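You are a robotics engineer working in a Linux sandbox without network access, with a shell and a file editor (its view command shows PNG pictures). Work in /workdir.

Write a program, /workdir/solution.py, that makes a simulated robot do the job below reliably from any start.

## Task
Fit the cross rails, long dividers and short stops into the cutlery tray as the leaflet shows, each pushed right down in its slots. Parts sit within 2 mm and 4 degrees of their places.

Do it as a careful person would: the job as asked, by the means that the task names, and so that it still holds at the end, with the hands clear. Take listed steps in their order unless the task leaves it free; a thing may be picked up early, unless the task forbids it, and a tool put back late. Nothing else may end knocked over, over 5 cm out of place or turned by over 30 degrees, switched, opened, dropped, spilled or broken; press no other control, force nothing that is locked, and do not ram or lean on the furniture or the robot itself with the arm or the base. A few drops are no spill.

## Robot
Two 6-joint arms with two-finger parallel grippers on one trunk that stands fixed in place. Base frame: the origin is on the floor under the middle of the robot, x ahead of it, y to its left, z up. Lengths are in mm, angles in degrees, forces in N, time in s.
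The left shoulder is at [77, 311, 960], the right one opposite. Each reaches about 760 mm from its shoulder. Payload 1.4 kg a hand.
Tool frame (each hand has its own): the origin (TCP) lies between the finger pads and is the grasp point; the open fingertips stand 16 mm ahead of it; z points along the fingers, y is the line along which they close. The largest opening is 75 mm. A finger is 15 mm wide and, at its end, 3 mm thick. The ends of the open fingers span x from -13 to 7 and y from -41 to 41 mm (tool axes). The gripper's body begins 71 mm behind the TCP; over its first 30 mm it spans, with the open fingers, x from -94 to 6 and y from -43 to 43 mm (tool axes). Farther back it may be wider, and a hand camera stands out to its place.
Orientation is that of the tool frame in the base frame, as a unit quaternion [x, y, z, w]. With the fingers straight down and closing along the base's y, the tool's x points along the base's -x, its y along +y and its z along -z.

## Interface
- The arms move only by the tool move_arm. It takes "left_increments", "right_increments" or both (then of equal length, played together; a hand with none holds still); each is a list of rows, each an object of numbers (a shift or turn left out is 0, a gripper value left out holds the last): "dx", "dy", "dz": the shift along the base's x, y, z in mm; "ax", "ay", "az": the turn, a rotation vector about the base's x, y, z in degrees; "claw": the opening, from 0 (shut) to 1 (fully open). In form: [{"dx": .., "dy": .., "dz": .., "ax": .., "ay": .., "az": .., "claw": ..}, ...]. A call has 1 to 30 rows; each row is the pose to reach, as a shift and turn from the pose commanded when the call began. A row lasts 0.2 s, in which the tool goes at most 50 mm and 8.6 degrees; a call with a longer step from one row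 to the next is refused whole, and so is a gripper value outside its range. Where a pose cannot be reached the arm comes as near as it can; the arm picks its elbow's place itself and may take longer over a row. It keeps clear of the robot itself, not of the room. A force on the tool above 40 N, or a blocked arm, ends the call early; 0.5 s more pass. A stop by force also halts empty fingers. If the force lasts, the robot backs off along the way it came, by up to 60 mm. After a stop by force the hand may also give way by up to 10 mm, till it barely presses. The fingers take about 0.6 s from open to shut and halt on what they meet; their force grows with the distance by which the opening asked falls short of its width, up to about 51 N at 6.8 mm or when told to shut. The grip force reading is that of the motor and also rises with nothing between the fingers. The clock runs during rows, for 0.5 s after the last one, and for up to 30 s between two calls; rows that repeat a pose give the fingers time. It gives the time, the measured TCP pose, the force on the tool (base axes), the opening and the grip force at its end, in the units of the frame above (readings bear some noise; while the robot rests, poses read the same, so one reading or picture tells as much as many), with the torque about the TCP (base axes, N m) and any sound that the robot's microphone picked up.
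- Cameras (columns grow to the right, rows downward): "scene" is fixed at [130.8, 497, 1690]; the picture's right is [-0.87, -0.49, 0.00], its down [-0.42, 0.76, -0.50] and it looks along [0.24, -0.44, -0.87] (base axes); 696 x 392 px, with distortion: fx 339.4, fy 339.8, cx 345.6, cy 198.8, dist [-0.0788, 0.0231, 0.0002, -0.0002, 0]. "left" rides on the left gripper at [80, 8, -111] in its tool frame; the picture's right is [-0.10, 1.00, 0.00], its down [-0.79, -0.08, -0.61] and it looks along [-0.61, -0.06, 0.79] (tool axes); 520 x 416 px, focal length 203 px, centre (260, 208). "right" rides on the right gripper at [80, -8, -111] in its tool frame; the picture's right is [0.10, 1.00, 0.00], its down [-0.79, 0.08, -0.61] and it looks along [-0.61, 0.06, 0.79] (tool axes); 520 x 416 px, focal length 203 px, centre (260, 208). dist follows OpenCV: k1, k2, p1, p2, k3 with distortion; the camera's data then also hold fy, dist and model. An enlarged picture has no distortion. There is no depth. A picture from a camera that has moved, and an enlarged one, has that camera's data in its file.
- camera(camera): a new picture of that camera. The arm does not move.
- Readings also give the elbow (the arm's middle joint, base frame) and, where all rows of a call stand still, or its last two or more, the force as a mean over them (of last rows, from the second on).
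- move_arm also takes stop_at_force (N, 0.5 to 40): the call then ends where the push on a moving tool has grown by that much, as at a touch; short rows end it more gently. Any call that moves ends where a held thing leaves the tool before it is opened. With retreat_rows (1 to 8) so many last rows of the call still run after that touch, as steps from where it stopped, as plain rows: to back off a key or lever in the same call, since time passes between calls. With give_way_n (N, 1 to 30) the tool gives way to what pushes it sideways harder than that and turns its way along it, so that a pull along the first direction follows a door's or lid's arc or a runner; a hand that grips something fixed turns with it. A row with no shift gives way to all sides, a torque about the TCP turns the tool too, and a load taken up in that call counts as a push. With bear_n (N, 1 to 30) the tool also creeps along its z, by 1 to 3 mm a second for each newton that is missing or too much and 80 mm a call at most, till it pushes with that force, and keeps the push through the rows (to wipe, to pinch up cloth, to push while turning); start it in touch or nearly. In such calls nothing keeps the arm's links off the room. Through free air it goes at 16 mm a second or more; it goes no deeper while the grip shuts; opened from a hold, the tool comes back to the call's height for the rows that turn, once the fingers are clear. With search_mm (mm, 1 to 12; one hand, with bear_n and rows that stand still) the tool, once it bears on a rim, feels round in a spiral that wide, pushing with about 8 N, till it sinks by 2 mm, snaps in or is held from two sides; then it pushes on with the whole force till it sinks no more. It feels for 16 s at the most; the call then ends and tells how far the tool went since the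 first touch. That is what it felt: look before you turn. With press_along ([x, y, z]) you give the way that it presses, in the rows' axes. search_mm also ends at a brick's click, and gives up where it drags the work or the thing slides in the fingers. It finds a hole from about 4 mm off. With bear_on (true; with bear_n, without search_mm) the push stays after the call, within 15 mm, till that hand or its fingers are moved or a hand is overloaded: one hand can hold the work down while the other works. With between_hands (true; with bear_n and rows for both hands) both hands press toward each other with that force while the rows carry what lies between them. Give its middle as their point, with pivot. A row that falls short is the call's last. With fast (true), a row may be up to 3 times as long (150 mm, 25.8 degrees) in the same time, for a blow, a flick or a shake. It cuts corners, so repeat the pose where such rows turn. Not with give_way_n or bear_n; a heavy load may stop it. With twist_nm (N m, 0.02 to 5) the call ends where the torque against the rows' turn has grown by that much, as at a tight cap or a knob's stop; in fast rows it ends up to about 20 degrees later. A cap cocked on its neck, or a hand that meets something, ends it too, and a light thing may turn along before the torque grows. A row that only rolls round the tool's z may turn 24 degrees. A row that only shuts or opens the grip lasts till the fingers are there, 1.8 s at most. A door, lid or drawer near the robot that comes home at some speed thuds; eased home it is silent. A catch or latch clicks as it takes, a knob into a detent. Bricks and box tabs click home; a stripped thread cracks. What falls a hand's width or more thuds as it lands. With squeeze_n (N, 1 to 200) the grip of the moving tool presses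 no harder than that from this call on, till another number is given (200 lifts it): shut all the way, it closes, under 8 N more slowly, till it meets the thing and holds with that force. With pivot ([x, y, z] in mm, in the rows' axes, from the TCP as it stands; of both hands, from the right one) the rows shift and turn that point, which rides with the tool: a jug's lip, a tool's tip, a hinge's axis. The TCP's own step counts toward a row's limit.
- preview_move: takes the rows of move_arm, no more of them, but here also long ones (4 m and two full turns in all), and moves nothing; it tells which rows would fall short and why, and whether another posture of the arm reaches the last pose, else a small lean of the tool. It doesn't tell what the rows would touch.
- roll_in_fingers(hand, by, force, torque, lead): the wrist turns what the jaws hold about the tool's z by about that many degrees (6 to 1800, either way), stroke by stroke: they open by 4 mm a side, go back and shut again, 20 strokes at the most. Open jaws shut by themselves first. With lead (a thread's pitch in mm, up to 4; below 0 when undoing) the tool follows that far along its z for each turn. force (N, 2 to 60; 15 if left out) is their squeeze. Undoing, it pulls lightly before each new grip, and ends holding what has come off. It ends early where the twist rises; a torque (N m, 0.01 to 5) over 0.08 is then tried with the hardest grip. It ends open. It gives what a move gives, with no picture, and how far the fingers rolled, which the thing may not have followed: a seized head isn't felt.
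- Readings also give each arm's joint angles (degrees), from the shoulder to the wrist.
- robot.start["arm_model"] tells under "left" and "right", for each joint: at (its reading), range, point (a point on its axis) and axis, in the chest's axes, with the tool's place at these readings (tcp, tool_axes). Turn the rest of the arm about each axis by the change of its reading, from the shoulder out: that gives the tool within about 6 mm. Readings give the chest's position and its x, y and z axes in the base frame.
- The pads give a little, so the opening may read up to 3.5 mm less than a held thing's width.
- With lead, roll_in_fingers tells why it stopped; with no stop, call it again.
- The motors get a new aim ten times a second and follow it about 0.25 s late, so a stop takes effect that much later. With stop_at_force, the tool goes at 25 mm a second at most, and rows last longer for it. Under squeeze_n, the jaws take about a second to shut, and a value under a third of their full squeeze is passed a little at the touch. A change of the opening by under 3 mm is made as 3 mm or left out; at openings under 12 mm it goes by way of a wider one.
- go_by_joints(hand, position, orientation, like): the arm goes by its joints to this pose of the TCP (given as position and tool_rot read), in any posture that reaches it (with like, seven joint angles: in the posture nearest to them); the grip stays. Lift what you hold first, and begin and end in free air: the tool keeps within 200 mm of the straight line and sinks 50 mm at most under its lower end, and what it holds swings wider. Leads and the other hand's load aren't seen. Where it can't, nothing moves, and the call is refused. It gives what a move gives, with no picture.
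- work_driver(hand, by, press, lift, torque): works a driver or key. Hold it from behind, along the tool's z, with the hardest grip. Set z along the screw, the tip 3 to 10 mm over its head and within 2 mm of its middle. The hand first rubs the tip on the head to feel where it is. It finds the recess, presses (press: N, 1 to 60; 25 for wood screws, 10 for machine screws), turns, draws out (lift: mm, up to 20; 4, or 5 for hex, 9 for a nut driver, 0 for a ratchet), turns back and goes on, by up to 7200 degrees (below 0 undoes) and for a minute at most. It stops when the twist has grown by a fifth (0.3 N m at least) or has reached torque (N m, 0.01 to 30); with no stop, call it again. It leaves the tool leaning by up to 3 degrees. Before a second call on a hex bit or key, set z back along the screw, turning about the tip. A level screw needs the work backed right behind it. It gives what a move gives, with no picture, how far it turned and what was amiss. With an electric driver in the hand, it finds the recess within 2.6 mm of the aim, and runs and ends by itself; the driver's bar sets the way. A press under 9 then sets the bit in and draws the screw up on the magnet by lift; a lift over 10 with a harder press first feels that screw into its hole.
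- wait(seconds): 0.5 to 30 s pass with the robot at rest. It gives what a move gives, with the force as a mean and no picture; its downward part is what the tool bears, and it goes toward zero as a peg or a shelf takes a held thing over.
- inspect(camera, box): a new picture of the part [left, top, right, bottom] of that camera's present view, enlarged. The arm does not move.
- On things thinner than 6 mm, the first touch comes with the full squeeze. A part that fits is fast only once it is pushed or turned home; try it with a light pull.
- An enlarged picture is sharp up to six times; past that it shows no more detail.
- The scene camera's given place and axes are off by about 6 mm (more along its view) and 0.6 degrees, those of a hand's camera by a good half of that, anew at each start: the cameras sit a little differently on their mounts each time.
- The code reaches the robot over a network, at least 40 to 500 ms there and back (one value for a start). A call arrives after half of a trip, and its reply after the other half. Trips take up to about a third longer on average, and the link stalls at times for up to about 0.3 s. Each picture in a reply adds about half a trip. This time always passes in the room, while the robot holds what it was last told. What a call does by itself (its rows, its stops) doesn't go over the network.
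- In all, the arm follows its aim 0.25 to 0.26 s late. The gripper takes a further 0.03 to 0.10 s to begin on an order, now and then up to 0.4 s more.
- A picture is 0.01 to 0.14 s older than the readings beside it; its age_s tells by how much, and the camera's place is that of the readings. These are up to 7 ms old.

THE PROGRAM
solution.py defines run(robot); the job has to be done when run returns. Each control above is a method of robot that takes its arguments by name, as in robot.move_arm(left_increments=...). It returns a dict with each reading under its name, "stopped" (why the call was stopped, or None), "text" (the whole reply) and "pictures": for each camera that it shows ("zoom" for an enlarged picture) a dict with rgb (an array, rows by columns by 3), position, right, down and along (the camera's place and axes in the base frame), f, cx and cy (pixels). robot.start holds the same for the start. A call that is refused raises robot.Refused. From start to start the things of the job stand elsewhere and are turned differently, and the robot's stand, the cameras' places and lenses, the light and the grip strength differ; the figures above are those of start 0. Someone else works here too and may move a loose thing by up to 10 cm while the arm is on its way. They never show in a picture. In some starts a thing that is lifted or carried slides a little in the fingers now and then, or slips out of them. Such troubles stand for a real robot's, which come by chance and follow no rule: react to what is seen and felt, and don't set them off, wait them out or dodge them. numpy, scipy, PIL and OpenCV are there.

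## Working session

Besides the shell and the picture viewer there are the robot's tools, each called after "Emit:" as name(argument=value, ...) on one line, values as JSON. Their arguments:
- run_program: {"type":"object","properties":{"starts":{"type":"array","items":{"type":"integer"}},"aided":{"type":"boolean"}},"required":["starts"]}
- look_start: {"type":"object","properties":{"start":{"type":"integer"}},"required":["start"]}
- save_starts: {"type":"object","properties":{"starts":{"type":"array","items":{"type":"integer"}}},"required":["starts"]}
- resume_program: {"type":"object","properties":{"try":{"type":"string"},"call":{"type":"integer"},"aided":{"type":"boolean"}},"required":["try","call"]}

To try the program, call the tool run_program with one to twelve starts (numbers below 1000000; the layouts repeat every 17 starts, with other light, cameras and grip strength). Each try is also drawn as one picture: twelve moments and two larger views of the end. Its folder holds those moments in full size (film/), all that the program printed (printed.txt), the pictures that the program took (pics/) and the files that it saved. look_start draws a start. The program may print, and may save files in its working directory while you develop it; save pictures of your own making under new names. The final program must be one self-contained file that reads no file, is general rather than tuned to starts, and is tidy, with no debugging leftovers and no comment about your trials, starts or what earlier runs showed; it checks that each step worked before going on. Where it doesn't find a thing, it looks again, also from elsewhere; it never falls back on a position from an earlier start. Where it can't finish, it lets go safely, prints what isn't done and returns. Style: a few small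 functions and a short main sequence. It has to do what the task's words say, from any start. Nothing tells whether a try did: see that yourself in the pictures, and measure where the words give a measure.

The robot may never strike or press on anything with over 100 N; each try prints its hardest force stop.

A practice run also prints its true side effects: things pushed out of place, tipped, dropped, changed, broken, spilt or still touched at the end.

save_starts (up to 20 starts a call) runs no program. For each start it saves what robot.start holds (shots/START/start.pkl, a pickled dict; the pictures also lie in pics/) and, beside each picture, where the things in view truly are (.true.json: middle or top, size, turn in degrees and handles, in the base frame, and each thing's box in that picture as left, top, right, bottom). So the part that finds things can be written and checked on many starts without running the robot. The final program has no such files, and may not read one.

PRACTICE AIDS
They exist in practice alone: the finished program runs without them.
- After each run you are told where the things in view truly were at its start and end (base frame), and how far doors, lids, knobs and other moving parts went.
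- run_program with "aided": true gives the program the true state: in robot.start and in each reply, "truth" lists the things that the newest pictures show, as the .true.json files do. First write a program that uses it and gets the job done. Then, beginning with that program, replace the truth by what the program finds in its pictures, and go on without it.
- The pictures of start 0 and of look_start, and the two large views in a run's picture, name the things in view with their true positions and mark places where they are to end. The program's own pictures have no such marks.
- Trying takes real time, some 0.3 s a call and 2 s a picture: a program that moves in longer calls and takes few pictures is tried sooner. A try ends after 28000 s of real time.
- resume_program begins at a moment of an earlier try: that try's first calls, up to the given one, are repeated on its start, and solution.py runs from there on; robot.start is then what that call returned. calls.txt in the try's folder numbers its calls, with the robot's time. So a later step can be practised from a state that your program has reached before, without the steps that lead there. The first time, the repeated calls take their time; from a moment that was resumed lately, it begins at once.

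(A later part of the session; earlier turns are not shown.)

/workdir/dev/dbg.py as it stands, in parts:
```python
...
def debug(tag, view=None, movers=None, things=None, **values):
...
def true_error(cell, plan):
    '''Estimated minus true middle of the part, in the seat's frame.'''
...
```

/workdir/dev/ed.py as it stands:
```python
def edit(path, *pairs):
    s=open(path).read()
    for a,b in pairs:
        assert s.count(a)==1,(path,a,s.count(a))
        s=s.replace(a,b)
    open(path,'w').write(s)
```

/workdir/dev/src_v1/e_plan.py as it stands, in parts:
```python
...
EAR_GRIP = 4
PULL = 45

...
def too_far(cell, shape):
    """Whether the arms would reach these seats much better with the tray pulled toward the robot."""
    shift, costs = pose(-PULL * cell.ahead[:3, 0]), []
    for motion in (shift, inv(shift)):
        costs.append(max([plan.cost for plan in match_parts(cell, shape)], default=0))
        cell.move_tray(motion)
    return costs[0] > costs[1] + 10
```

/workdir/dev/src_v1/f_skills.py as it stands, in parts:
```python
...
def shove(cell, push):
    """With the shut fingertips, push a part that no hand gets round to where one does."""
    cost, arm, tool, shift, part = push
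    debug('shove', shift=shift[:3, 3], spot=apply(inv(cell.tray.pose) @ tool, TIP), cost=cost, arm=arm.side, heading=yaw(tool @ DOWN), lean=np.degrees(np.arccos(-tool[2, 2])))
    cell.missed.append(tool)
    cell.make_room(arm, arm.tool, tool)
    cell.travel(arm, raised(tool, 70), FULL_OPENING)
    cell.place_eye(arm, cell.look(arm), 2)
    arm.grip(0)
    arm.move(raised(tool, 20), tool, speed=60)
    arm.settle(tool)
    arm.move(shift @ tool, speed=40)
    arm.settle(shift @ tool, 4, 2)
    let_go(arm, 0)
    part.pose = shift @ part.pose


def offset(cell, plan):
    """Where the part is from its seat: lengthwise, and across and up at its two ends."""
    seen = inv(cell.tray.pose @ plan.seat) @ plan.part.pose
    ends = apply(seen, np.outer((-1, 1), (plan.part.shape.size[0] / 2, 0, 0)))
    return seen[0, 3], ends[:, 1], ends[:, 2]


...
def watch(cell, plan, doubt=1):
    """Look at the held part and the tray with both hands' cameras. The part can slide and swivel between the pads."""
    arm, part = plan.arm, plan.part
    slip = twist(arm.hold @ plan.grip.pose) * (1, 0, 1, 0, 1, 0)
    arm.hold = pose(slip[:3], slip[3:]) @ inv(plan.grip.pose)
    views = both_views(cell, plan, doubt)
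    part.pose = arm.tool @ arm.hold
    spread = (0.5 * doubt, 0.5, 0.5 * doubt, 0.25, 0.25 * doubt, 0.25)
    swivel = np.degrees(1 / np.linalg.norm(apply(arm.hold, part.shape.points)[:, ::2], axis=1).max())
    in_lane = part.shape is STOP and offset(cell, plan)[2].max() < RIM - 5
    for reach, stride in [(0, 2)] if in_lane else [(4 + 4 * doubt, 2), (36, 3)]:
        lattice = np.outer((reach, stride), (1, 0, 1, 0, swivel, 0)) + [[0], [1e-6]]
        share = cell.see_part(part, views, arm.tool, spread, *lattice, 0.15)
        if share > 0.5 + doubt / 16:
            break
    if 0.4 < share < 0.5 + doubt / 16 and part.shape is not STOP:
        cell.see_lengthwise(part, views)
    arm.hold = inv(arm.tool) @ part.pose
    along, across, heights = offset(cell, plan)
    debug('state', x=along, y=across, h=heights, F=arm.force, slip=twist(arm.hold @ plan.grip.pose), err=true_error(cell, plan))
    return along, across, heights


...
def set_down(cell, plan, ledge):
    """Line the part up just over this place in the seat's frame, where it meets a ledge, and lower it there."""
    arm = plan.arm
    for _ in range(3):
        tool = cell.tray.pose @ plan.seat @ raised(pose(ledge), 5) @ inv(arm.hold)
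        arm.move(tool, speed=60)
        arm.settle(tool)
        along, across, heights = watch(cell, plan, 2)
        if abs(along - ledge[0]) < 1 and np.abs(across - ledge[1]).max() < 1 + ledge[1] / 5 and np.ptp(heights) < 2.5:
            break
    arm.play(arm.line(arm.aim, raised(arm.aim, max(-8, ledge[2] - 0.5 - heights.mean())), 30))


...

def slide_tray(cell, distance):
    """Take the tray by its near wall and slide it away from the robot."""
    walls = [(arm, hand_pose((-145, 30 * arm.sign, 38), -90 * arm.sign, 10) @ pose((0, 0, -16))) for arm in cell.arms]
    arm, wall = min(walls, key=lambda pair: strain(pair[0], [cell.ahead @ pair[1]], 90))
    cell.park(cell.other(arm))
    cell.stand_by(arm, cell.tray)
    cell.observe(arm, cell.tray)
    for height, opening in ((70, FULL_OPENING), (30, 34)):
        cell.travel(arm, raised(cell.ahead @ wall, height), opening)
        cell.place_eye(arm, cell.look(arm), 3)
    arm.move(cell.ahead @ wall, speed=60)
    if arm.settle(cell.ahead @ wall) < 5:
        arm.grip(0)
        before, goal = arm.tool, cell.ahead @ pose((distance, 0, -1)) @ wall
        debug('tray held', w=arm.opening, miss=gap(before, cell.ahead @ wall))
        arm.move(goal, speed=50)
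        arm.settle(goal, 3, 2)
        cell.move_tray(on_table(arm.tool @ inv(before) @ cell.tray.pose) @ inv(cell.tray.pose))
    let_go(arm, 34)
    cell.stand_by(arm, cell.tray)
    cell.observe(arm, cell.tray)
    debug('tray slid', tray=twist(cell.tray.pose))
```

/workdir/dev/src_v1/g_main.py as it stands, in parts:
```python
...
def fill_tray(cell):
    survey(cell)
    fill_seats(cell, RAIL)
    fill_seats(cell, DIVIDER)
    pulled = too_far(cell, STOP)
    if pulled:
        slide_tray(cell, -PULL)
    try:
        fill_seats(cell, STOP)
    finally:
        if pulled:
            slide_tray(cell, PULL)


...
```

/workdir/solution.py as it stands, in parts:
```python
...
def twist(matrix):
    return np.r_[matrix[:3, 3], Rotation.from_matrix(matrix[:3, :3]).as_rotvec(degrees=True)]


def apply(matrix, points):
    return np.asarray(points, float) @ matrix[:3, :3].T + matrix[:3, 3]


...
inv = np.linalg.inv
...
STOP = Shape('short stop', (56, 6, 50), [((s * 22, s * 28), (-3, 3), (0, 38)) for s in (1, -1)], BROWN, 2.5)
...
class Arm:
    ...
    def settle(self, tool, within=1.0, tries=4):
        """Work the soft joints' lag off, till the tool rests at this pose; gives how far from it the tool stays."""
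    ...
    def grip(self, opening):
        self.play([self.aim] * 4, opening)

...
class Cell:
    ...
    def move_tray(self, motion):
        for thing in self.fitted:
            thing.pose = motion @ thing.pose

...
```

```bash
cd /workdir/dev; python3 - <<'EOF'
from ed import edit
edit('src/f_skills.py',
("""    along, across, heights = offset(cell, plan)
    debug('state', x=along, y=across, h=heights, F=arm.force, slip=twist(arm.hold @ plan.grip.pose), err=true_error(cell, plan))
    return along, across, heights
""","""    debug('state', x=offset(cell, plan)[0], y=offset(cell, plan)[1], h=offset(cell, plan)[2], F=arm.force, slip=twist(arm.hold @ plan.grip.pose), err=true_error(cell, plan))
    return offset(cell, plan)
"""),
("""    along, across, heights = offset(cell, plan)
    debug('state', x=along, y=across, h=heights, home=share, err=true_error(cell, plan))
    return heights.max() if share > 0.5 else np.inf
""","""    debug('state', x=offset(cell, plan)[0], y=offset(cell, plan)[1], h=offset(cell, plan)[2], home=share, err=true_error(cell, plan))
    return offset(cell, plan)[2].max() if share > 0.5 else np.inf
"""),
("    cost, arm, tool, shift, part = push","    _, arm, tool, shift, part = push"),
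("def slide_tray(cell, distance):","def drag_tray(cell, distance):"),
("""        arm.settle(goal, 3, 2)
        cell.move_tray(""","""        for _ in range(3):
            if arm.settle(goal, 3, 2) < 7:
                break
        cell.move_tray("""),
("""    debug('tray slid', tray=twist(cell.tray.pose))
""","""    debug('tray slid', tray=twist(cell.tray.pose), asked=distance)


def slide_tray(cell, goal):
    \"\"\"Drag the tray lengthwise till its middle is seen abreast of this point.\"\"\"
    for _ in range(3):
        distance = np.clip(apply(inv(cell.ahead), goal)[0], -PULL, 2 * PULL)
        if abs(distance) < 12:
            return
        drag_tray(cell, distance)
"""))
edit('src/g_main.py',
("""    pulled = too_far(cell, STOP)
    if pulled:
        slide_tray(cell, -PULL)
""","""    home, pulled = cell.middle, too_far(cell, STOP)
    if pulled:
        slide_tray(cell, apply(cell.ahead, (-PULL, 0, 0)))
"""),
("            slide_tray(cell, PULL)","            slide_tray(cell, home)"))
EOF
sed -i 's/^PULL = 45$/PULL = 42/' src/e_plan.py; grep -n "PULL" src/*.py; python3 build.py dbg.py full.py; python3 -m pyflakes ../solution.py 2>/dev/null | head
```

```text
src/e_plan.py:3:PULL = 42
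src/e_plan.py:187:    shift, costs = pose(-PULL * cell.ahead[:3, 0]), []
src/f_skills.py:290:        distance = np.clip(apply(inv(cell.ahead), goal)[0], -PULL, 2 * PULL)
src/g_main.py:54:        slide_tray(cell, apply(cell.ahead, (-PULL, 0, 0)))
1805 lines
```

Emit:
run_program(starts=[32,46,17,22,235,238,225,228,224,226,227,229], aided=true)

```text
start 32: the program ran to its end; ended at 615 s after 452 calls; force stops 0; side effects: none; picture: runs/029_start32/film.png
truly, at the start (base frame, mm): cutlery tray middle [445.0, 35.0, 768.0], turned -90.0 degrees; cross rail middle [445.0, -120.0, 756.0], turned 0.0 degrees; cross rail middle [445.0, -160.0, 756.0], turned 0.0 degrees; long divider middle [445.0, -200.0, 770.0], turned -90.0 degrees; long divider middle [445.0, -240.0, 770.0], turned -90.0 degrees; long divider middle [554.0, -301.0, 765.0], turned -88.0 degrees; short stop middle [363.0, 207.0, 770.0], turned -90.0 degrees; short stop middle [418.0, 207.0, 770.0], turned -90.0 degrees; short stop middle [473.0, 207.0, 770.0], turned -90.0 degrees; short stop middle [528.0, 207.0, 770.0], turned -90.0 degrees; brown mailer right front ear middle [309.0, 410.0, 741.0], turned to -0.0 degrees (shut 90.0, open 0.0); brown mailer front wall middle [308.0, 520.0, 741.0], turned to 0.0 degrees (shut 90.0, open 0.0); brown mailer middle [395.0, 520.0, 741.0], turned -90.0 degrees; brown mailer right outer wall middle [395.0, 401.0, 741.0], turned to -0.0 degrees (shut 90.0, open 0.0); brown mailer right wall top middle [395.0, 367.0, 741.0], turned to 0.0 degrees (shut 90.0, open 0.0); brown mailer left front ear middle [309.0, 630.0, 741.0], turned to -0.0 degrees (shut 90.0, open 0.0)
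truly, at the end (base frame, mm): cutlery tray middle [445.0, 35.0, 768.0], turned -90.0 degrees; cross rail middle [355.0, 35.0, 757.0], turned 90.0 degrees; cross rail middle [435.0, 35.0, 757.0], turned 90.0 degrees; long divider middle [444.0, 87.0, 771.0], turned -90.0 degrees; long divider middle [445.0, -16.0, 771.0], turned -90.0 degrees; long divider middle [444.0, 35.0, 771.0], turned -90.0 degrees; short stop middle [495.0, -43.0, 771.0], turned -90.0 degrees; short stop middle [539.0, 10.0, 771.0], turned -89.0 degrees; short stop middle [494.0, 61.0, 771.0], turned -90.0 degrees; short stop middle [540.0, 112.0, 772.0], turned -90.0 degrees; brown mailer right front ear middle [309.0, 410.0, 741.0], turned to -0.0 degrees (shut 90.0, open 0.0); brown mailer front wall middle [308.0, 520.0, 741.0], turned to 0.0 degrees (shut 90.0, open 0.0); brown mailer right outer wall middle [395.0, 401.0, 741.0], turned to -0.0 degrees (shut 90.0, open 0.0); brown mailer right wall top middle [395.0, 367.0, 741.0], turned to 0.0 degrees (shut 90.0, open 0.0); brown mailer right inner wall middle [395.0, 334.0, 741.0], turned to 0.0 degrees (shut 90.0, open 0.0); brown mailer middle [395.0, 520.0, 741.0], turned -90.0 degrees
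truly, parts that move: brown mailer right front ear turns from 90 (shut) to 0 (open) degrees: -0 at the start, -0 to -0 on the way, -0 at the end; brown mailer front wall turns from 90 (shut) to 0 (open) degrees: 0 at the start, 0 to 0 on the way, 0 at the end; brown mailer right outer wall turns from 90 (shut) to 0 (open) degrees: -0 at the start, -0 to -0 on the way, -0 at the end; brown mailer right wall top turns from 90 (shut) to 0 (open) degrees: 0 at the start, 0 to 0 on the way, 0 at the end; brown mailer left front ear turns from 90 (shut) to 0 (open) degrees: -0 at the start, -0 to -0 on the way, -0 at the end; brown mailer right inner wall turns from 90 (shut) to 0 (open) degrees: 0 at the start, 0 to 0 on the way, 0 at the end; brown mailer right back ear turns from 90 (shut) to 0 (open) degrees: 0 at the start, 0 to 0 on the way, 0 at the end; brown mailer right lid wing turns from 90 (shut) to 0 (open) degrees: 0 at the start, 0 to 0 on the way, 0 at the end
[452] All nine parts are seated.

start 46: the program ran to its end; ended at 683 s after 475 calls; force stops 0; side effects: none; picture: runs/029_start46/film.png
truly, at the start (base frame, mm): cutlery tray middle [345.0, -165.0, 768.0], turned -90.0 degrees; cross rail middle [345.0, -320.0, 756.0], turned 0.0 degrees; cross rail middle [345.0, -360.0, 756.0], turned 0.0 degrees; long divider middle [345.0, -400.0, 770.0], turned -90.0 degrees; long divider middle [345.0, -440.0, 770.0], turned -90.0 degrees; long divider middle [384.0, -501.0, 765.0], turned -86.0 degrees; short stop middle [263.0, 7.0, 770.0], turned -90.0 degrees; short stop middle [318.0, 7.0, 770.0], turned -90.0 degrees; short stop middle [373.0, 7.0, 770.0], turned -90.0 degrees; short stop middle [428.0, 7.0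, 770.0], turned -90.0 degrees; brown mailer right inner wall middle [295.0, 134.0, 741.0], turned to 0.0 degrees (shut 90.0, open 0.0); brown mailer right wall top middle [295.0, 167.0, 741.0], turned to 0.0 degrees (shut 90.0, open 0.0); brown mailer right outer wall middle [295.0, 201.0, 741.0], turned to -0.0 degrees (shut 90.0, open 0.0); brown mailer right front ear middle [209.0, 210.0, 741.0], turned to -0.0 degrees (shut 90.0, open 0.0); brown mailer right back ear middle [381.0, 210.0, 741.0], turned to 0.0 degrees (shut 90.0, open 0.0); brown mailer right lid wing middle [468.0, 221.0, 741.0], turned to 0.0 degrees (shut 90.0, open 0.0)
truly, at the end (base frame, mm): cutlery tray middle [345.0, -165.0, 768.0], turned -90.0 degrees; cross rail middle [255.0, -166.0, 757.0], turned 90.0 degrees; cross rail middle [335.0, -165.0, 757.0], turned 90.0 degrees; long divider middle [345.0, -114.0, 771.0], turned -90.0 degrees; long divider middle [345.0, -165.0, 771.0], turned -90.0 degrees; long divider middle [345.0, -217.0, 771.0], turned -90.0 degrees; short stop middle [395.0, -242.0, 771.0], turned -90.0 degrees; short stop middle [395.0, -139.0, 771.0], turned -90.0 degrees; short stop middle [440.0, -191.0, 772.0], turned -90.0 degrees; short stop middle [440.0, -88.0, 771.0], turned -89.0 degrees; brown mailer left outer wall middle [295.0, 439.0, 741.0], turned to -0.0 degrees (shut 90.0, open 0.0); brown mailer left front ear middle [209.0, 430.0, 741.0], turned to -0.0 degrees (shut 90.0, open 0.0); brown mailer left wall top middle [295.0, 473.0, 741.0], turned to 0.0 degrees (shut 90.0, open 0.0); brown mailer left inner wall middle [295.0, 506.0, 741.0], turned to 0.0 degrees (shut 90.0, open 0.0); brown mailer middle [295.0, 320.0, 741.0], turned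 -90.0 degrees; brown mailer front wall middle [208.0, 320.0, 741.0], turned to 0.0 degrees (shut 90.0, open 0.0)
truly, parts that move: brown mailer right inner wall turns from 90 (shut) to 0 (open) degrees: 0 at the start, 0 to 0 on the way, 0 at the end; brown mailer right wall top turns from 90 (shut) to 0 (open) degrees: 0 at the start, 0 to 0 on the way, 0 at the end; brown mailer right outer wall turns from 90 (shut) to 0 (open) degrees: -0 at the start, -0 to -0 on the way, -0 at the end; brown mailer right front ear turns from 90 (shut) to 0 (open) degrees: -0 at the start, -0 to -0 on the way, -0 at the end; brown mailer right back ear turns from 90 (shut) to 0 (open) degrees: 0 at the start, 0 to 0 on the way, 0 at the end; brown mailer right lid wing turns from 90 (shut) to 0 (open) degrees: 0 at the start, 0 to 0 on the way, 0 at the end; brown mailer back wall turns from 90 (shut) to 0 (open) degrees: -0 at the start, -0 to -0 on the way, -0 at the end; brown mailer left front ear turns from 90 (shut) to 0 (open) degrees: -0 at the start, -0 to -0 on the way, -0 at the end
[475] All nine parts are seated.

start 17: the program ran to its end; ended at 899 s after 594 calls; force stops 0; side effects: none; picture: runs/029_start17/film.png
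truly, at the start (base frame, mm): cutlery tray middle [545.0, 35.0, 768.0], turned -90.0 degrees; cross rail middle [545.0, -120.0, 756.0], turned 0.0 degrees; cross rail middle [545.0, -160.0, 756.0], turned 0.0 degrees; long divider middle [545.0, -200.0, 770.0], turned -90.0 degrees; long divider middle [545.0, -240.0, 770.0], turned -90.0 degrees; long divider middle [545.0, -280.0, 770.0], turned -90.0 degrees; short stop middle [463.0, 207.0, 770.0], turned -90.0 degrees; short stop middle [518.0, 207.0, 770.0], turned -90.0 degrees; short stop middle [573.0, 207.0, 770.0], turned -90.0 degrees; short stop middle [628.0, 207.0, 770.0], turned -90.0 degrees; brown mailer front wall middle [408.0, 520.0, 741.0], turned to 0.0 degrees (shut 90.0, open 0.0); brown mailer right front ear middle [409.0, 410.0, 741.0], turned to -0.0 degrees (shut 90.0, open 0.0); brown mailer left front ear middle [409.0, 630.0, 741.0], turned to -0.0 degrees (shut 90.0, open 0.0); brown mailer middle [495.0, 520.0, 741.0], turned -90.0 degrees; brown mailer right outer wall middle [495.0, 401.0, 741.0], turned to -0.0 degrees (shut 90.0, open 0.0); brown mailer right wall top middle [495.0, 367.0, 741.0], turned to 0.0 degrees (shut 90.0, open 0.0)
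truly, at the end (base frame, mm): cutlery tray middle [536.0, 34.0, 768.0], turned -89.0 degrees; cross rail middle [525.0, 34.0, 757.0], turned 91.0 degrees; cross rail middle [445.0, 34.0, 757.0], turned 91.0 degrees; long divider middle [535.0, 86.0, 771.0], turned -89.0 degrees; long divider middle [535.0, 35.0, 771.0], turned -89.0 degrees; long divider middle [535.0, -17.0, 771.0], turned -89.0 degrees; short stop middle [586.0, -42.0, 771.0], turned -89.0 degrees; short stop middle [630.0, 113.0, 771.0], turned -90.0 degrees; short stop middle [585.0, 62.0, 771.0], turned -90.0 degrees; short stop middle [631.0, 10.0, 772.0], turned -89.0 degrees; brown mailer right outer wall middle [495.0, 401.0, 741.0], turned to -0.0 degrees (shut 90.0, open 0.0); brown mailer right wall top middle [495.0, 367.0, 741.0], turned to 0.0 degrees (shut 90.0, open 0.0); brown mailer right inner wall middle [495.0, 334.0, 741.0], turned to 0.0 degrees (shut 90.0, open 0.0); brown mailer middle [495.0, 520.0, 741.0], turned -90.0 degrees; brown mailer left front ear middle [409.0, 630.0, 741.0], turned to -0.0 degrees (shut 90.0, open 0.0); brown mailer right back ear middle [581.0, 410.0, 741.0], turned to 0.0 degrees (shut 90.0, open 0.0)
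truly, parts that move: brown mailer front wall turns from 90 (shut) to 0 (open) degrees: 0 at the start, 0 to 0 on the way, 0 at the end; brown mailer right front ear turns from 90 (shut) to 0 (open) degrees: -0 at the start, -0 to -0 on the way, -0 at the end; brown mailer left front ear turns from 90 (shut) to 0 (open) degrees: -0 at the start, -0 to -0 on the way, -0 at the end; brown mailer right outer wall turns from 90 (shut) to 0 (open) degrees: -0 at the start, -0 to -0 on the way, -0 at the end; brown mailer right wall top turns from 90 (shut) to 0 (open) degrees: 0 at the start, 0 to 0 on the way, 0 at the end; brown mailer right inner wall turns from 90 (shut) to 0 (open) degrees: 0 at the start, 0 to 0 on the way, 0 at the end; brown mailer right back ear turns from 90 (shut) to 0 (open) degrees: 0 at the start, 0 to 0 on the way, 0 at the end; brown mailer right lid wing turns from 90 (shut) to 0 (open) degrees: 0 at the start, 0 to 0 on the way, 0 at the end
[194] Trying again: a long divider is not seen right down in its slots.
[594] All nine parts are seated.

start 22: the program ran to its end; ended at 627 s after 430 calls; force stops 0; side effects: none; picture: runs/029_start22/film.png
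truly, at the start (base frame, mm): cutlery tray middle [445.0, 35.0, 768.0], turned -90.0 degrees; cross rail middle [445.0, -120.0, 756.0], turned 0.0 degrees; cross rail middle [445.0, -160.0, 756.0], turned 0.0 degrees; long divider middle [445.0, -200.0, 770.0], turned -90.0 degrees; long divider middle [445.0, -240.0, 770.0], turned -90.0 degrees; long divider middle [434.0, -307.0, 765.0], turned -87.0 degrees; short stop middle [363.0, 207.0, 770.0], turned -90.0 degrees; short stop middle [418.0, 207.0, 770.0], turned -90.0 degrees; short stop middle [473.0, 207.0, 770.0], turned -90.0 degrees; short stop middle [528.0, 207.0, 770.0], turned -90.0 degrees; brown mailer front wall middle [308.0, 520.0, 741.0], turned to 0.0 degrees (shut 90.0, open 0.0); brown mailer right front ear middle [309.0, 410.0, 741.0], turned to -0.0 degrees (shut 90.0, open 0.0); brown mailer middle [395.0, 520.0, 741.0], turned -90.0 degrees; brown mailer right outer wall middle [395.0, 401.0, 741.0], turned to -0.0 degrees (shut 90.0, open 0.0); brown mailer left front ear middle [309.0, 630.0, 741.0], turned to -0.0 degrees (shut 90.0, open 0.0); brown mailer right wall top middle [395.0, 367.0, 741.0], turned to 0.0 degrees (shut 90.0, open 0.0)
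truly, at the end (base frame, mm): cutlery tray middle [445.0, 35.0, 768.0], turned -90.0 degrees; cross rail middle [435.0, 35.0, 757.0], turned 90.0 degrees; cross rail middle [355.0, 35.0, 757.0], turned 90.0 degrees; long divider middle [445.0, 87.0, 771.0], turned -90.0 degrees; long divider middle [446.0, 35.0, 771.0], turned -90.0 degrees; long divider middle [445.0, -16.0, 771.0], turned -90.0 degrees; short stop middle [495.0, -43.0, 772.0], turned -91.0 degrees; short stop middle [495.0, 61.0, 772.0], turned -89.0 degrees; short stop middle [540.0, 10.0, 772.0], turned -90.0 degrees; short stop middle [540.0, 113.0, 771.0], turned -90.0 degrees; brown mailer right front ear middle [309.0, 410.0, 741.0], turned to -0.0 degrees (shut 90.0, open 0.0); brown mailer front wall middle [308.0, 520.0, 741.0], turned to 0.0 degrees (shut 90.0, open 0.0); brown mailer right outer wall middle [395.0, 401.0, 741.0], turned to -0.0 degrees (shut 90.0, open 0.0); brown mailer right wall top middle [395.0, 367.0, 741.0], turned to 0.0 degrees (shut 90.0, open 0.0); brown mailer right inner wall middle [395.0, 334.0, 741.0], turned to 0.0 degrees (shut 90.0, open 0.0); brown mailer middle [395.0, 520.0, 741.0], turned -90.0 degrees
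truly, parts that move: brown mailer front wall turns from 90 (shut) to 0 (open) degrees: 0 at the start, 0 to 0 on the way, 0 at the end; brown mailer right front ear turns from 90 (shut) to 0 (open) degrees: -0 at the start, -0 to -0 on the way, -0 at the end; brown mailer right outer wall turns from 90 (shut) to 0 (open) degrees: -0 at the start, -0 to -0 on the way, -0 at the end; brown mailer left front ear turns from 90 (shut) to 0 (open) degrees: -0 at the start, -0 to -0 on the way, -0 at the end; brown mailer right wall top turns from 90 (shut) to 0 (open) degrees: 0 at the start, 0 to 0 on the way, 0 at the end; brown mailer right inner wall turns from 90 (shut) to 0 (open) degrees: 0 at the start, 0 to 0 on the way, 0 at the end; brown mailer right back ear turns from 90 (shut) to 0 (open) degrees: 0 at the start, 0 to 0 on the way, 0 at the end; brown mailer right lid wing turns from 90 (shut) to 0 (open) degrees: 0 at the start, 0 to 0 on the way, 0 at the end
[430] All nine parts are seated.

start 235: the program ran to its end; ended at 807 s after 525 calls; force stops 0; side effects: none; picture: runs/029_start235/film.png
truly, at the start (base frame, mm): cutlery tray middle [545.0, 35.0, 768.0], turned -90.0 degrees; cross rail middle [545.0, -120.0, 756.0], turned 0.0 degrees; cross rail middle [545.0, -160.0, 756.0], turned 0.0 degrees; long divider middle [545.0, -200.0, 770.0], turned -90.0 degrees; long divider middle [545.0, -240.0, 770.0], turned -90.0 degrees; long divider middle [547.0, -304.0, 765.0], turned -90.0 degrees; short stop middle [463.0, 207.0, 770.0], turned -90.0 degrees; short stop middle [518.0, 207.0, 770.0], turned -90.0 degrees; short stop middle [573.0, 207.0, 770.0], turned -90.0 degrees; short stop middle [628.0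, 207.0, 770.0], turned -90.0 degrees; brown mailer front wall middle [408.0, 520.0, 741.0], turned to 0.0 degrees (shut 90.0, open 0.0); brown mailer right front ear middle [409.0, 410.0, 741.0], turned to -0.0 degrees (shut 90.0, open 0.0); brown mailer left front ear middle [409.0, 630.0, 741.0], turned to -0.0 degrees (shut 90.0, open 0.0); brown mailer middle [495.0, 520.0, 741.0], turned -90.0 degrees; brown mailer right outer wall middle [495.0, 401.0, 741.0], turned to -0.0 degrees (shut 90.0, open 0.0); brown mailer right wall top middle [495.0, 367.0, 741.0], turned to 0.0 degrees (shut 90.0, open 0.0)
truly, at the end (base frame, mm): cutlery tray middle [529.0, 36.0, 768.0], turned -89.0 degrees; cross rail middle [519.0, 36.0, 757.0], turned 91.0 degrees; cross rail middle [439.0, 35.0, 757.0], turned 91.0 degrees; long divider middle [528.0, 88.0, 771.0], turned -89.0 degrees; long divider middle [529.0, 37.0, 771.0], turned -89.0 degrees; long divider middle [529.0, -15.0, 771.0], turned -89.0 degrees; short stop middle [580.0, -40.0, 771.0], turned -90.0 degrees; short stop middle [623.0, 115.0, 771.0], turned -90.0 degrees; short stop middle [578.0, 63.0, 771.0], turned -89.0 degrees; short stop middle [624.0, 12.0, 771.0], turned -89.0 degrees; brown mailer right front ear middle [409.0, 410.0, 741.0], turned to -0.0 degrees (shut 90.0, open 0.0); brown mailer front wall middle [408.0, 520.0, 741.0], turned to 0.0 degrees (shut 90.0, open 0.0); brown mailer right outer wall middle [495.0, 401.0, 741.0], turned to -0.0 degrees (shut 90.0, open 0.0); brown mailer right wall top middle [495.0, 367.0, 741.0], turned to 0.0 degrees (shut 90.0, open 0.0); brown mailer right inner wall middle [495.0, 334.0, 741.0], turned to 0.0 degrees (shut 90.0, open 0.0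); brown mailer middle [495.0, 520.0, 741.0], turned -90.0 degrees
truly, parts that move: brown mailer front wall turns from 90 (shut) to 0 (open) degrees: 0 at the start, 0 to 0 on the way, 0 at the end; brown mailer right front ear turns from 90 (shut) to 0 (open) degrees: -0 at the start, -0 to -0 on the way, -0 at the end; brown mailer left front ear turns from 90 (shut) to 0 (open) degrees: -0 at the start, -0 to -0 on the way, -0 at the end; brown mailer right outer wall turns from 90 (shut) to 0 (open) degrees: -0 at the start, -0 to -0 on the way, -0 at the end; brown mailer right wall top turns from 90 (shut) to 0 (open) degrees: 0 at the start, 0 to 0 on the way, 0 at the end; brown mailer right inner wall turns from 90 (shut) to 0 (open) degrees: 0 at the start, 0 to 0 on the way, 0 at the end; brown mailer right back ear turns from 90 (shut) to 0 (open) degrees: 0 at the start, 0 to 0 on the way, 0 at the end; brown mailer right lid wing turns from 90 (shut) to 0 (open) degrees: 0 at the start, 0 to 0 on the way, 0 at the end
[525] All nine parts are seated.

start 238: the program ran to its end; ended at 767 s after 537 calls; force stops 0; side effects: none; picture: runs/029_start238/film.png
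truly, at the start (base frame, mm): cutlery tray middle [545.0, 35.0, 768.0], turned -90.0 degrees; cross rail middle [545.0, -120.0, 756.0], turned 0.0 degrees; cross rail middle [545.0, -160.0, 756.0], turned 0.0 degrees; long divider middle [545.0, -200.0, 770.0], turned -90.0 degrees; long divider middle [545.0, -240.0, 770.0], turned -90.0 degrees; long divider middle [545.0, -280.0, 770.0], turned -90.0 degrees; short stop middle [463.0, 207.0, 770.0], turned -90.0 degrees; short stop middle [518.0, 207.0, 770.0], turned -90.0 degrees; short stop middle [573.0, 207.0, 770.0], turned -90.0 degrees; short stop middle [628.0, 207.0, 770.0], turned -90.0 degrees; brown mailer front wall middle [408.0, 520.0, 741.0], turned to 0.0 degrees (shut 90.0, open 0.0); brown mailer right front ear middle [409.0, 410.0, 741.0], turned to -0.0 degrees (shut 90.0, open 0.0); brown mailer left front ear middle [409.0, 630.0, 741.0], turned to -0.0 degrees (shut 90.0, open 0.0); brown mailer middle [495.0, 520.0, 741.0], turned -90.0 degrees; brown mailer right outer wall middle [495.0, 401.0, 741.0], turned to -0.0 degrees (shut 90.0, open 0.0); brown mailer right wall top middle [495.0, 367.0, 741.0], turned to 0.0 degrees (shut 90.0, open 0.0)
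truly, at the end (base frame, mm): cutlery tray middle [530.0, 36.0, 768.0], turned -90.0 degrees; cross rail middle [520.0, 36.0, 757.0], turned 91.0 degrees; cross rail middle [440.0, 35.0, 757.0], turned 90.0 degrees; long divider middle [530.0, 88.0, 771.0], turned -90.0 degrees; long divider middle [530.0, 36.0, 771.0], turned -90.0 degrees; long divider middle [530.0, -15.0, 771.0], turned -90.0 degrees; short stop middle [625.0, 12.0, 771.0], turned -90.0 degrees; short stop middle [581.0, -41.0, 772.0], turned -89.0 degrees; short stop middle [579.0, 63.0, 771.0], turned -90.0 degrees; short stop middle [625.0, 114.0, 771.0], turned -89.0 degrees; brown mailer right front ear middle [409.0, 410.0, 741.0], turned to -0.0 degrees (shut 90.0, open 0.0); brown mailer front wall middle [408.0, 520.0, 741.0], turned to 0.0 degrees (shut 90.0, open 0.0); brown mailer right outer wall middle [495.0, 401.0, 741.0], turned to -0.0 degrees (shut 90.0, open 0.0); brown mailer right inner wall middle [495.0, 334.0, 741.0], turned to 0.0 degrees (shut 90.0, open 0.0); brown mailer middle [495.0, 520.0, 741.0], turned -90.0 degrees; brown mailer left front ear middle [409.0, 630.0, 741.0], turned to -0.0 degrees (shut 90.0, open 0.0)
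truly, parts that move: brown mailer front wall turns from 90 (shut) to 0 (open) degrees: 0 at the start, 0 to 0 on the way, 0 at the end; brown mailer right front ear turns from 90 (shut) to 0 (open) degrees: -0 at the start, -0 to -0 on the way, -0 at the end; brown mailer left front ear turns from 90 (shut) to 0 (open) degrees: -0 at the start, -0 to -0 on the way, -0 at the end; brown mailer right outer wall turns from 90 (shut) to 0 (open) degrees: -0 at the start, -0 to -0 on the way, -0 at the end; brown mailer right wall top turns from 90 (shut) to 0 (open) degrees: 0 at the start, 0 to 0 on the way, 0 at the end; brown mailer right inner wall turns from 90 (shut) to 0 (open) degrees: 0 at the start, 0 to 0 on the way, 0 at the end; brown mailer right back ear turns from 90 (shut) to 0 (open) degrees: 0 at the start, 0 to 0 on the way, 0 at the end; brown mailer right lid wing turns from 90 (shut) to 0 (open) degrees: 0 at the start, 0 to 0 on the way, 0 at the end
[537] All nine parts are seated.

start 225: the program ran to its end; ended at 805 s after 483 calls; force stops 0; side effects: none; picture: runs/029_start225/film.png
truly, at the start (base frame, mm): cutlery tray middle [545.0, 35.0, 768.0], turned -90.0 degrees; cross rail middle [545.0, -120.0, 756.0], turned 0.0 degrees; cross rail middle [545.0, -160.0, 756.0], turned 0.0 degrees; long divider middle [545.0, -200.0, 770.0], turned -90.0 degrees; long divider middle [545.0, -240.0, 770.0], turned -90.0 degrees; long divider middle [514.0, -312.0, 765.0], turned -92.0 degrees; short stop middle [463.0, 207.0, 770.0], turned -90.0 degrees; short stop middle [518.0, 207.0, 770.0], turned -90.0 degrees; short stop middle [573.0, 207.0, 770.0], turned -90.0 degrees; short stop middle [628.0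, 207.0, 770.0], turned -90.0 degrees; brown mailer front wall middle [408.0, 520.0, 741.0], turned to 0.0 degrees (shut 90.0, open 0.0); brown mailer right front ear middle [409.0, 410.0, 741.0], turned to -0.0 degrees (shut 90.0, open 0.0); brown mailer left front ear middle [409.0, 630.0, 741.0], turned to -0.0 degrees (shut 90.0, open 0.0); brown mailer middle [495.0, 520.0, 741.0], turned -90.0 degrees; brown mailer right outer wall middle [495.0, 401.0, 741.0], turned to -0.0 degrees (shut 90.0, open 0.0); brown mailer right wall top middle [495.0, 367.0, 741.0], turned to 0.0 degrees (shut 90.0, open 0.0)
truly, at the end (base frame, mm): cutlery tray middle [540.0, 35.0, 768.0], turned -90.0 degrees; cross rail middle [529.0, 35.0, 757.0], turned 90.0 degrees; cross rail middle [449.0, 34.0, 757.0], turned 90.0 degrees; long divider middle [539.0, 87.0, 771.0], turned -90.0 degrees; long divider middle [539.0, 35.0, 771.0], turned -90.0 degrees; long divider middle [539.0, -16.0, 771.0], turned -90.0 degrees; short stop middle [635.0, 10.0, 771.0], turned -90.0 degrees; short stop middle [588.0, 62.0, 772.0], turned -90.0 degrees; short stop middle [590.0, -42.0, 771.0], turned -89.0 degrees; short stop middle [635.0, 113.0, 772.0], turned -90.0 degrees; brown mailer right front ear middle [409.0, 410.0, 741.0], turned to -0.0 degrees (shut 90.0, open 0.0); brown mailer front wall middle [408.0, 520.0, 741.0], turned to 0.0 degrees (shut 90.0, open 0.0); brown mailer right outer wall middle [495.0, 401.0, 741.0], turned to -0.0 degrees (shut 90.0, open 0.0); brown mailer right wall top middle [495.0, 367.0, 741.0], turned to 0.0 degrees (shut 90.0, open 0.0); brown mailer right inner wall middle [495.0, 334.0, 741.0], turned to 0.0 degrees (shut 90.0, open 0.0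); brown mailer middle [495.0, 520.0, 741.0], turned -90.0 degrees
truly, parts that move: brown mailer front wall turns from 90 (shut) to 0 (open) degrees: 0 at the start, 0 to 0 on the way, 0 at the end; brown mailer right front ear turns from 90 (shut) to 0 (open) degrees: -0 at the start, -0 to -0 on the way, -0 at the end; brown mailer left front ear turns from 90 (shut) to 0 (open) degrees: -0 at the start, -0 to -0 on the way, -0 at the end; brown mailer right outer wall turns from 90 (shut) to 0 (open) degrees: -0 at the start, -0 to -0 on the way, -0 at the end; brown mailer right wall top turns from 90 (shut) to 0 (open) degrees: 0 at the start, 0 to 0 on the way, 0 at the end; brown mailer right inner wall turns from 90 (shut) to 0 (open) degrees: 0 at the start, 0 to 0 on the way, 0 at the end; brown mailer right back ear turns from 90 (shut) to 0 (open) degrees: 0 at the start, 0 to 0 on the way, 0 at the end; brown mailer right lid wing turns from 90 (shut) to 0 (open) degrees: 0 at the start, 0 to 0 on the way, 0 at the end
[483] All nine parts are seated.

start 228: the program ran to its end; ended at 740 s after 480 calls; force stops 0; side effects: none; picture: runs/029_start228/film.png
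truly, at the start (base frame, mm): cutlery tray middle [545.0, 35.0, 768.0], turned -90.0 degrees; cross rail middle [545.0, -120.0, 756.0], turned 0.0 degrees; cross rail middle [545.0, -160.0, 756.0], turned 0.0 degrees; long divider middle [545.0, -200.0, 770.0], turned -90.0 degrees; long divider middle [545.0, -240.0, 770.0], turned -90.0 degrees; long divider middle [545.0, -280.0, 770.0], turned -90.0 degrees; short stop middle [463.0, 207.0, 770.0], turned -90.0 degrees; short stop middle [518.0, 207.0, 770.0], turned -90.0 degrees; short stop middle [573.0, 207.0, 770.0], turned -90.0 degrees; short stop middle [628.0, 207.0, 770.0], turned -90.0 degrees; brown mailer right front ear middle [409.0, 410.0, 741.0], turned to -0.0 degrees (shut 90.0, open 0.0); brown mailer front wall middle [408.0, 520.0, 741.0], turned to 0.0 degrees (shut 90.0, open 0.0); brown mailer left front ear middle [409.0, 630.0, 741.0], turned to -0.0 degrees (shut 90.0, open 0.0); brown mailer middle [495.0, 520.0, 741.0], turned -90.0 degrees; brown mailer right outer wall middle [495.0, 401.0, 741.0], turned to -0.0 degrees (shut 90.0, open 0.0); brown mailer right wall top middle [495.0, 367.0, 741.0], turned to 0.0 degrees (shut 90.0, open 0.0)
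truly, at the end (base frame, mm): cutlery tray middle [536.0, 36.0, 768.0], turned -89.0 degrees; cross rail middle [525.0, 36.0, 757.0], turned 91.0 degrees; cross rail middle [445.0, 35.0, 757.0], turned 91.0 degrees; long divider middle [535.0, 88.0, 771.0], turned -89.0 degrees; long divider middle [535.0, 37.0, 771.0], turned -89.0 degrees; long divider middle [536.0, -15.0, 771.0], turned -89.0 degrees; short stop middle [630.0, 13.0, 771.0], turned -89.0 degrees; short stop middle [630.0, 115.0, 771.0], turned -89.0 degrees; short stop middle [587.0, -40.0, 771.0], turned -89.0 degrees; short stop middle [585.0, 64.0, 771.0], turned -90.0 degrees; brown mailer front wall middle [408.0, 520.0, 741.0], turned to 0.0 degrees (shut 90.0, open 0.0); brown mailer left front ear middle [409.0, 630.0, 741.0], turned to -0.0 degrees (shut 90.0, open 0.0); brown mailer middle [495.0, 520.0, 741.0], turned -90.0 degrees; brown mailer right inner wall middle [495.0, 334.0, 741.0], turned to 0.0 degrees (shut 90.0, open 0.0); brown mailer left outer wall middle [495.0, 639.0, 741.0], turned to -0.0 degrees (shut 90.0, open 0.0); brown mailer back wall middle [582.0, 520.0, 741.0], turned to -0.0 degrees (shut 90.0, open 0.0)
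truly, parts that move: brown mailer right front ear turns from 90 (shut) to 0 (open) degrees: -0 at the start, -0 to -0 on the way, -0 at the end; brown mailer front wall turns from 90 (shut) to 0 (open) degrees: 0 at the start, 0 to 0 on the way, 0 at the end; brown mailer left front ear turns from 90 (shut) to 0 (open) degrees: -0 at the start, -0 to -0 on the way, -0 at the end; brown mailer right outer wall turns from 90 (shut) to 0 (open) degrees: -0 at the start, -0 to -0 on the way, -0 at the end; brown mailer right wall top turns from 90 (shut) to 0 (open) degrees: 0 at the start, 0 to 0 on the way, 0 at the end; brown mailer right inner wall turns from 90 (shut) to 0 (open) degrees: 0 at the start, 0 to 0 on the way, 0 at the end; brown mailer right back ear turns from 90 (shut) to 0 (open) degrees: 0 at the start, 0 to 0 on the way, 0 at the end; brown mailer right lid wing turns from 90 (shut) to 0 (open) degrees: 0 at the start, 0 to 0 on the way, 0 at the end
[480] All nine parts are seated.

start 224: the program ran to its end; ended at 610 s after 441 calls; force stops 0; side effects: none; picture: runs/029_start224/film.png
truly, at the start (base frame, mm): cutlery tray middle [445.0, 35.0, 768.0], turned -90.0 degrees; cross rail middle [445.0, -120.0, 756.0], turned 0.0 degrees; cross rail middle [445.0, -160.0, 756.0], turned 0.0 degrees; long divider middle [445.0, -200.0, 770.0], turned -90.0 degrees; long divider middle [445.0, -240.0, 770.0], turned -90.0 degrees; long divider middle [443.0, -303.0, 765.0], turned -93.0 degrees; short stop middle [363.0, 207.0, 770.0], turned -90.0 degrees; short stop middle [418.0, 207.0, 770.0], turned -90.0 degrees; short stop middle [473.0, 207.0, 770.0], turned -90.0 degrees; short stop middle [528.0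, 207.0, 770.0], turned -90.0 degrees; brown mailer front wall middle [308.0, 520.0, 741.0], turned to 0.0 degrees (shut 90.0, open 0.0); brown mailer right front ear middle [309.0, 410.0, 741.0], turned to -0.0 degrees (shut 90.0, open 0.0); brown mailer middle [395.0, 520.0, 741.0], turned -90.0 degrees; brown mailer right outer wall middle [395.0, 401.0, 741.0], turned to -0.0 degrees (shut 90.0, open 0.0); brown mailer left front ear middle [309.0, 630.0, 741.0], turned to -0.0 degrees (shut 90.0, open 0.0); brown mailer right wall top middle [395.0, 367.0, 741.0], turned to 0.0 degrees (shut 90.0, open 0.0)
truly, at the end (base frame, mm): cutlery tray middle [445.0, 35.0, 768.0], turned -90.0 degrees; cross rail middle [355.0, 35.0, 757.0], turned 90.0 degrees; cross rail middle [435.0, 35.0, 757.0], turned 90.0 degrees; long divider middle [444.0, 87.0, 771.0], turned -90.0 degrees; long divider middle [445.0, 35.0, 771.0], turned -90.0 degrees; long divider middle [445.0, -16.0, 771.0], turned -90.0 degrees; short stop middle [495.0, -43.0, 772.0], turned -90.0 degrees; short stop middle [540.0, 113.0, 771.0], turned -90.0 degrees; short stop middle [540.0, 9.0, 772.0], turned -90.0 degrees; short stop middle [494.0, 61.0, 772.0], turned -89.0 degrees; brown mailer right front ear middle [309.0, 410.0, 741.0], turned to -0.0 degrees (shut 90.0, open 0.0); brown mailer front wall middle [308.0, 520.0, 741.0], turned to 0.0 degrees (shut 90.0, open 0.0); brown mailer right outer wall middle [395.0, 401.0, 741.0], turned to -0.0 degrees (shut 90.0, open 0.0); brown mailer right wall top middle [395.0, 367.0, 741.0], turned to 0.0 degrees (shut 90.0, open 0.0); brown mailer right inner wall middle [395.0, 334.0, 741.0], turned to 0.0 degrees (shut 90.0, open 0.0);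 brown mailer middle [395.0, 520.0, 741.0], turned -90.0 degrees
truly, parts that move: brown mailer front wall turns from 90 (shut) to 0 (open) degrees: 0 at the start, 0 to 0 on the way, 0 at the end; brown mailer right front ear turns from 90 (shut) to 0 (open) degrees: -0 at the start, -0 to -0 on the way, -0 at the end; brown mailer right outer wall turns from 90 (shut) to 0 (open) degrees: -0 at the start, -0 to -0 on the way, -0 at the end; brown mailer left front ear turns from 90 (shut) to 0 (open) degrees: -0 at the start, -0 to -0 on the way, -0 at the end; brown mailer right wall top turns from 90 (shut) to 0 (open) degrees: 0 at the start, 0 to 0 on the way, 0 at the end; brown mailer right inner wall turns from 90 (shut) to 0 (open) degrees: 0 at the start, 0 to 0 on the way, 0 at the end; brown mailer right back ear turns from 90 (shut) to 0 (open) degrees: 0 at the start, 0 to 0 on the way, 0 at the end; brown mailer right lid wing turns from 90 (shut) to 0 (open) degrees: 0 at the start, 0 to 0 on the way, 0 at the end
[441] All nine parts are seated.

start 226: the program ran to its end; ended at 671 s after 433 calls; force stops 0; side effects: none; picture: runs/029_start226/film.png
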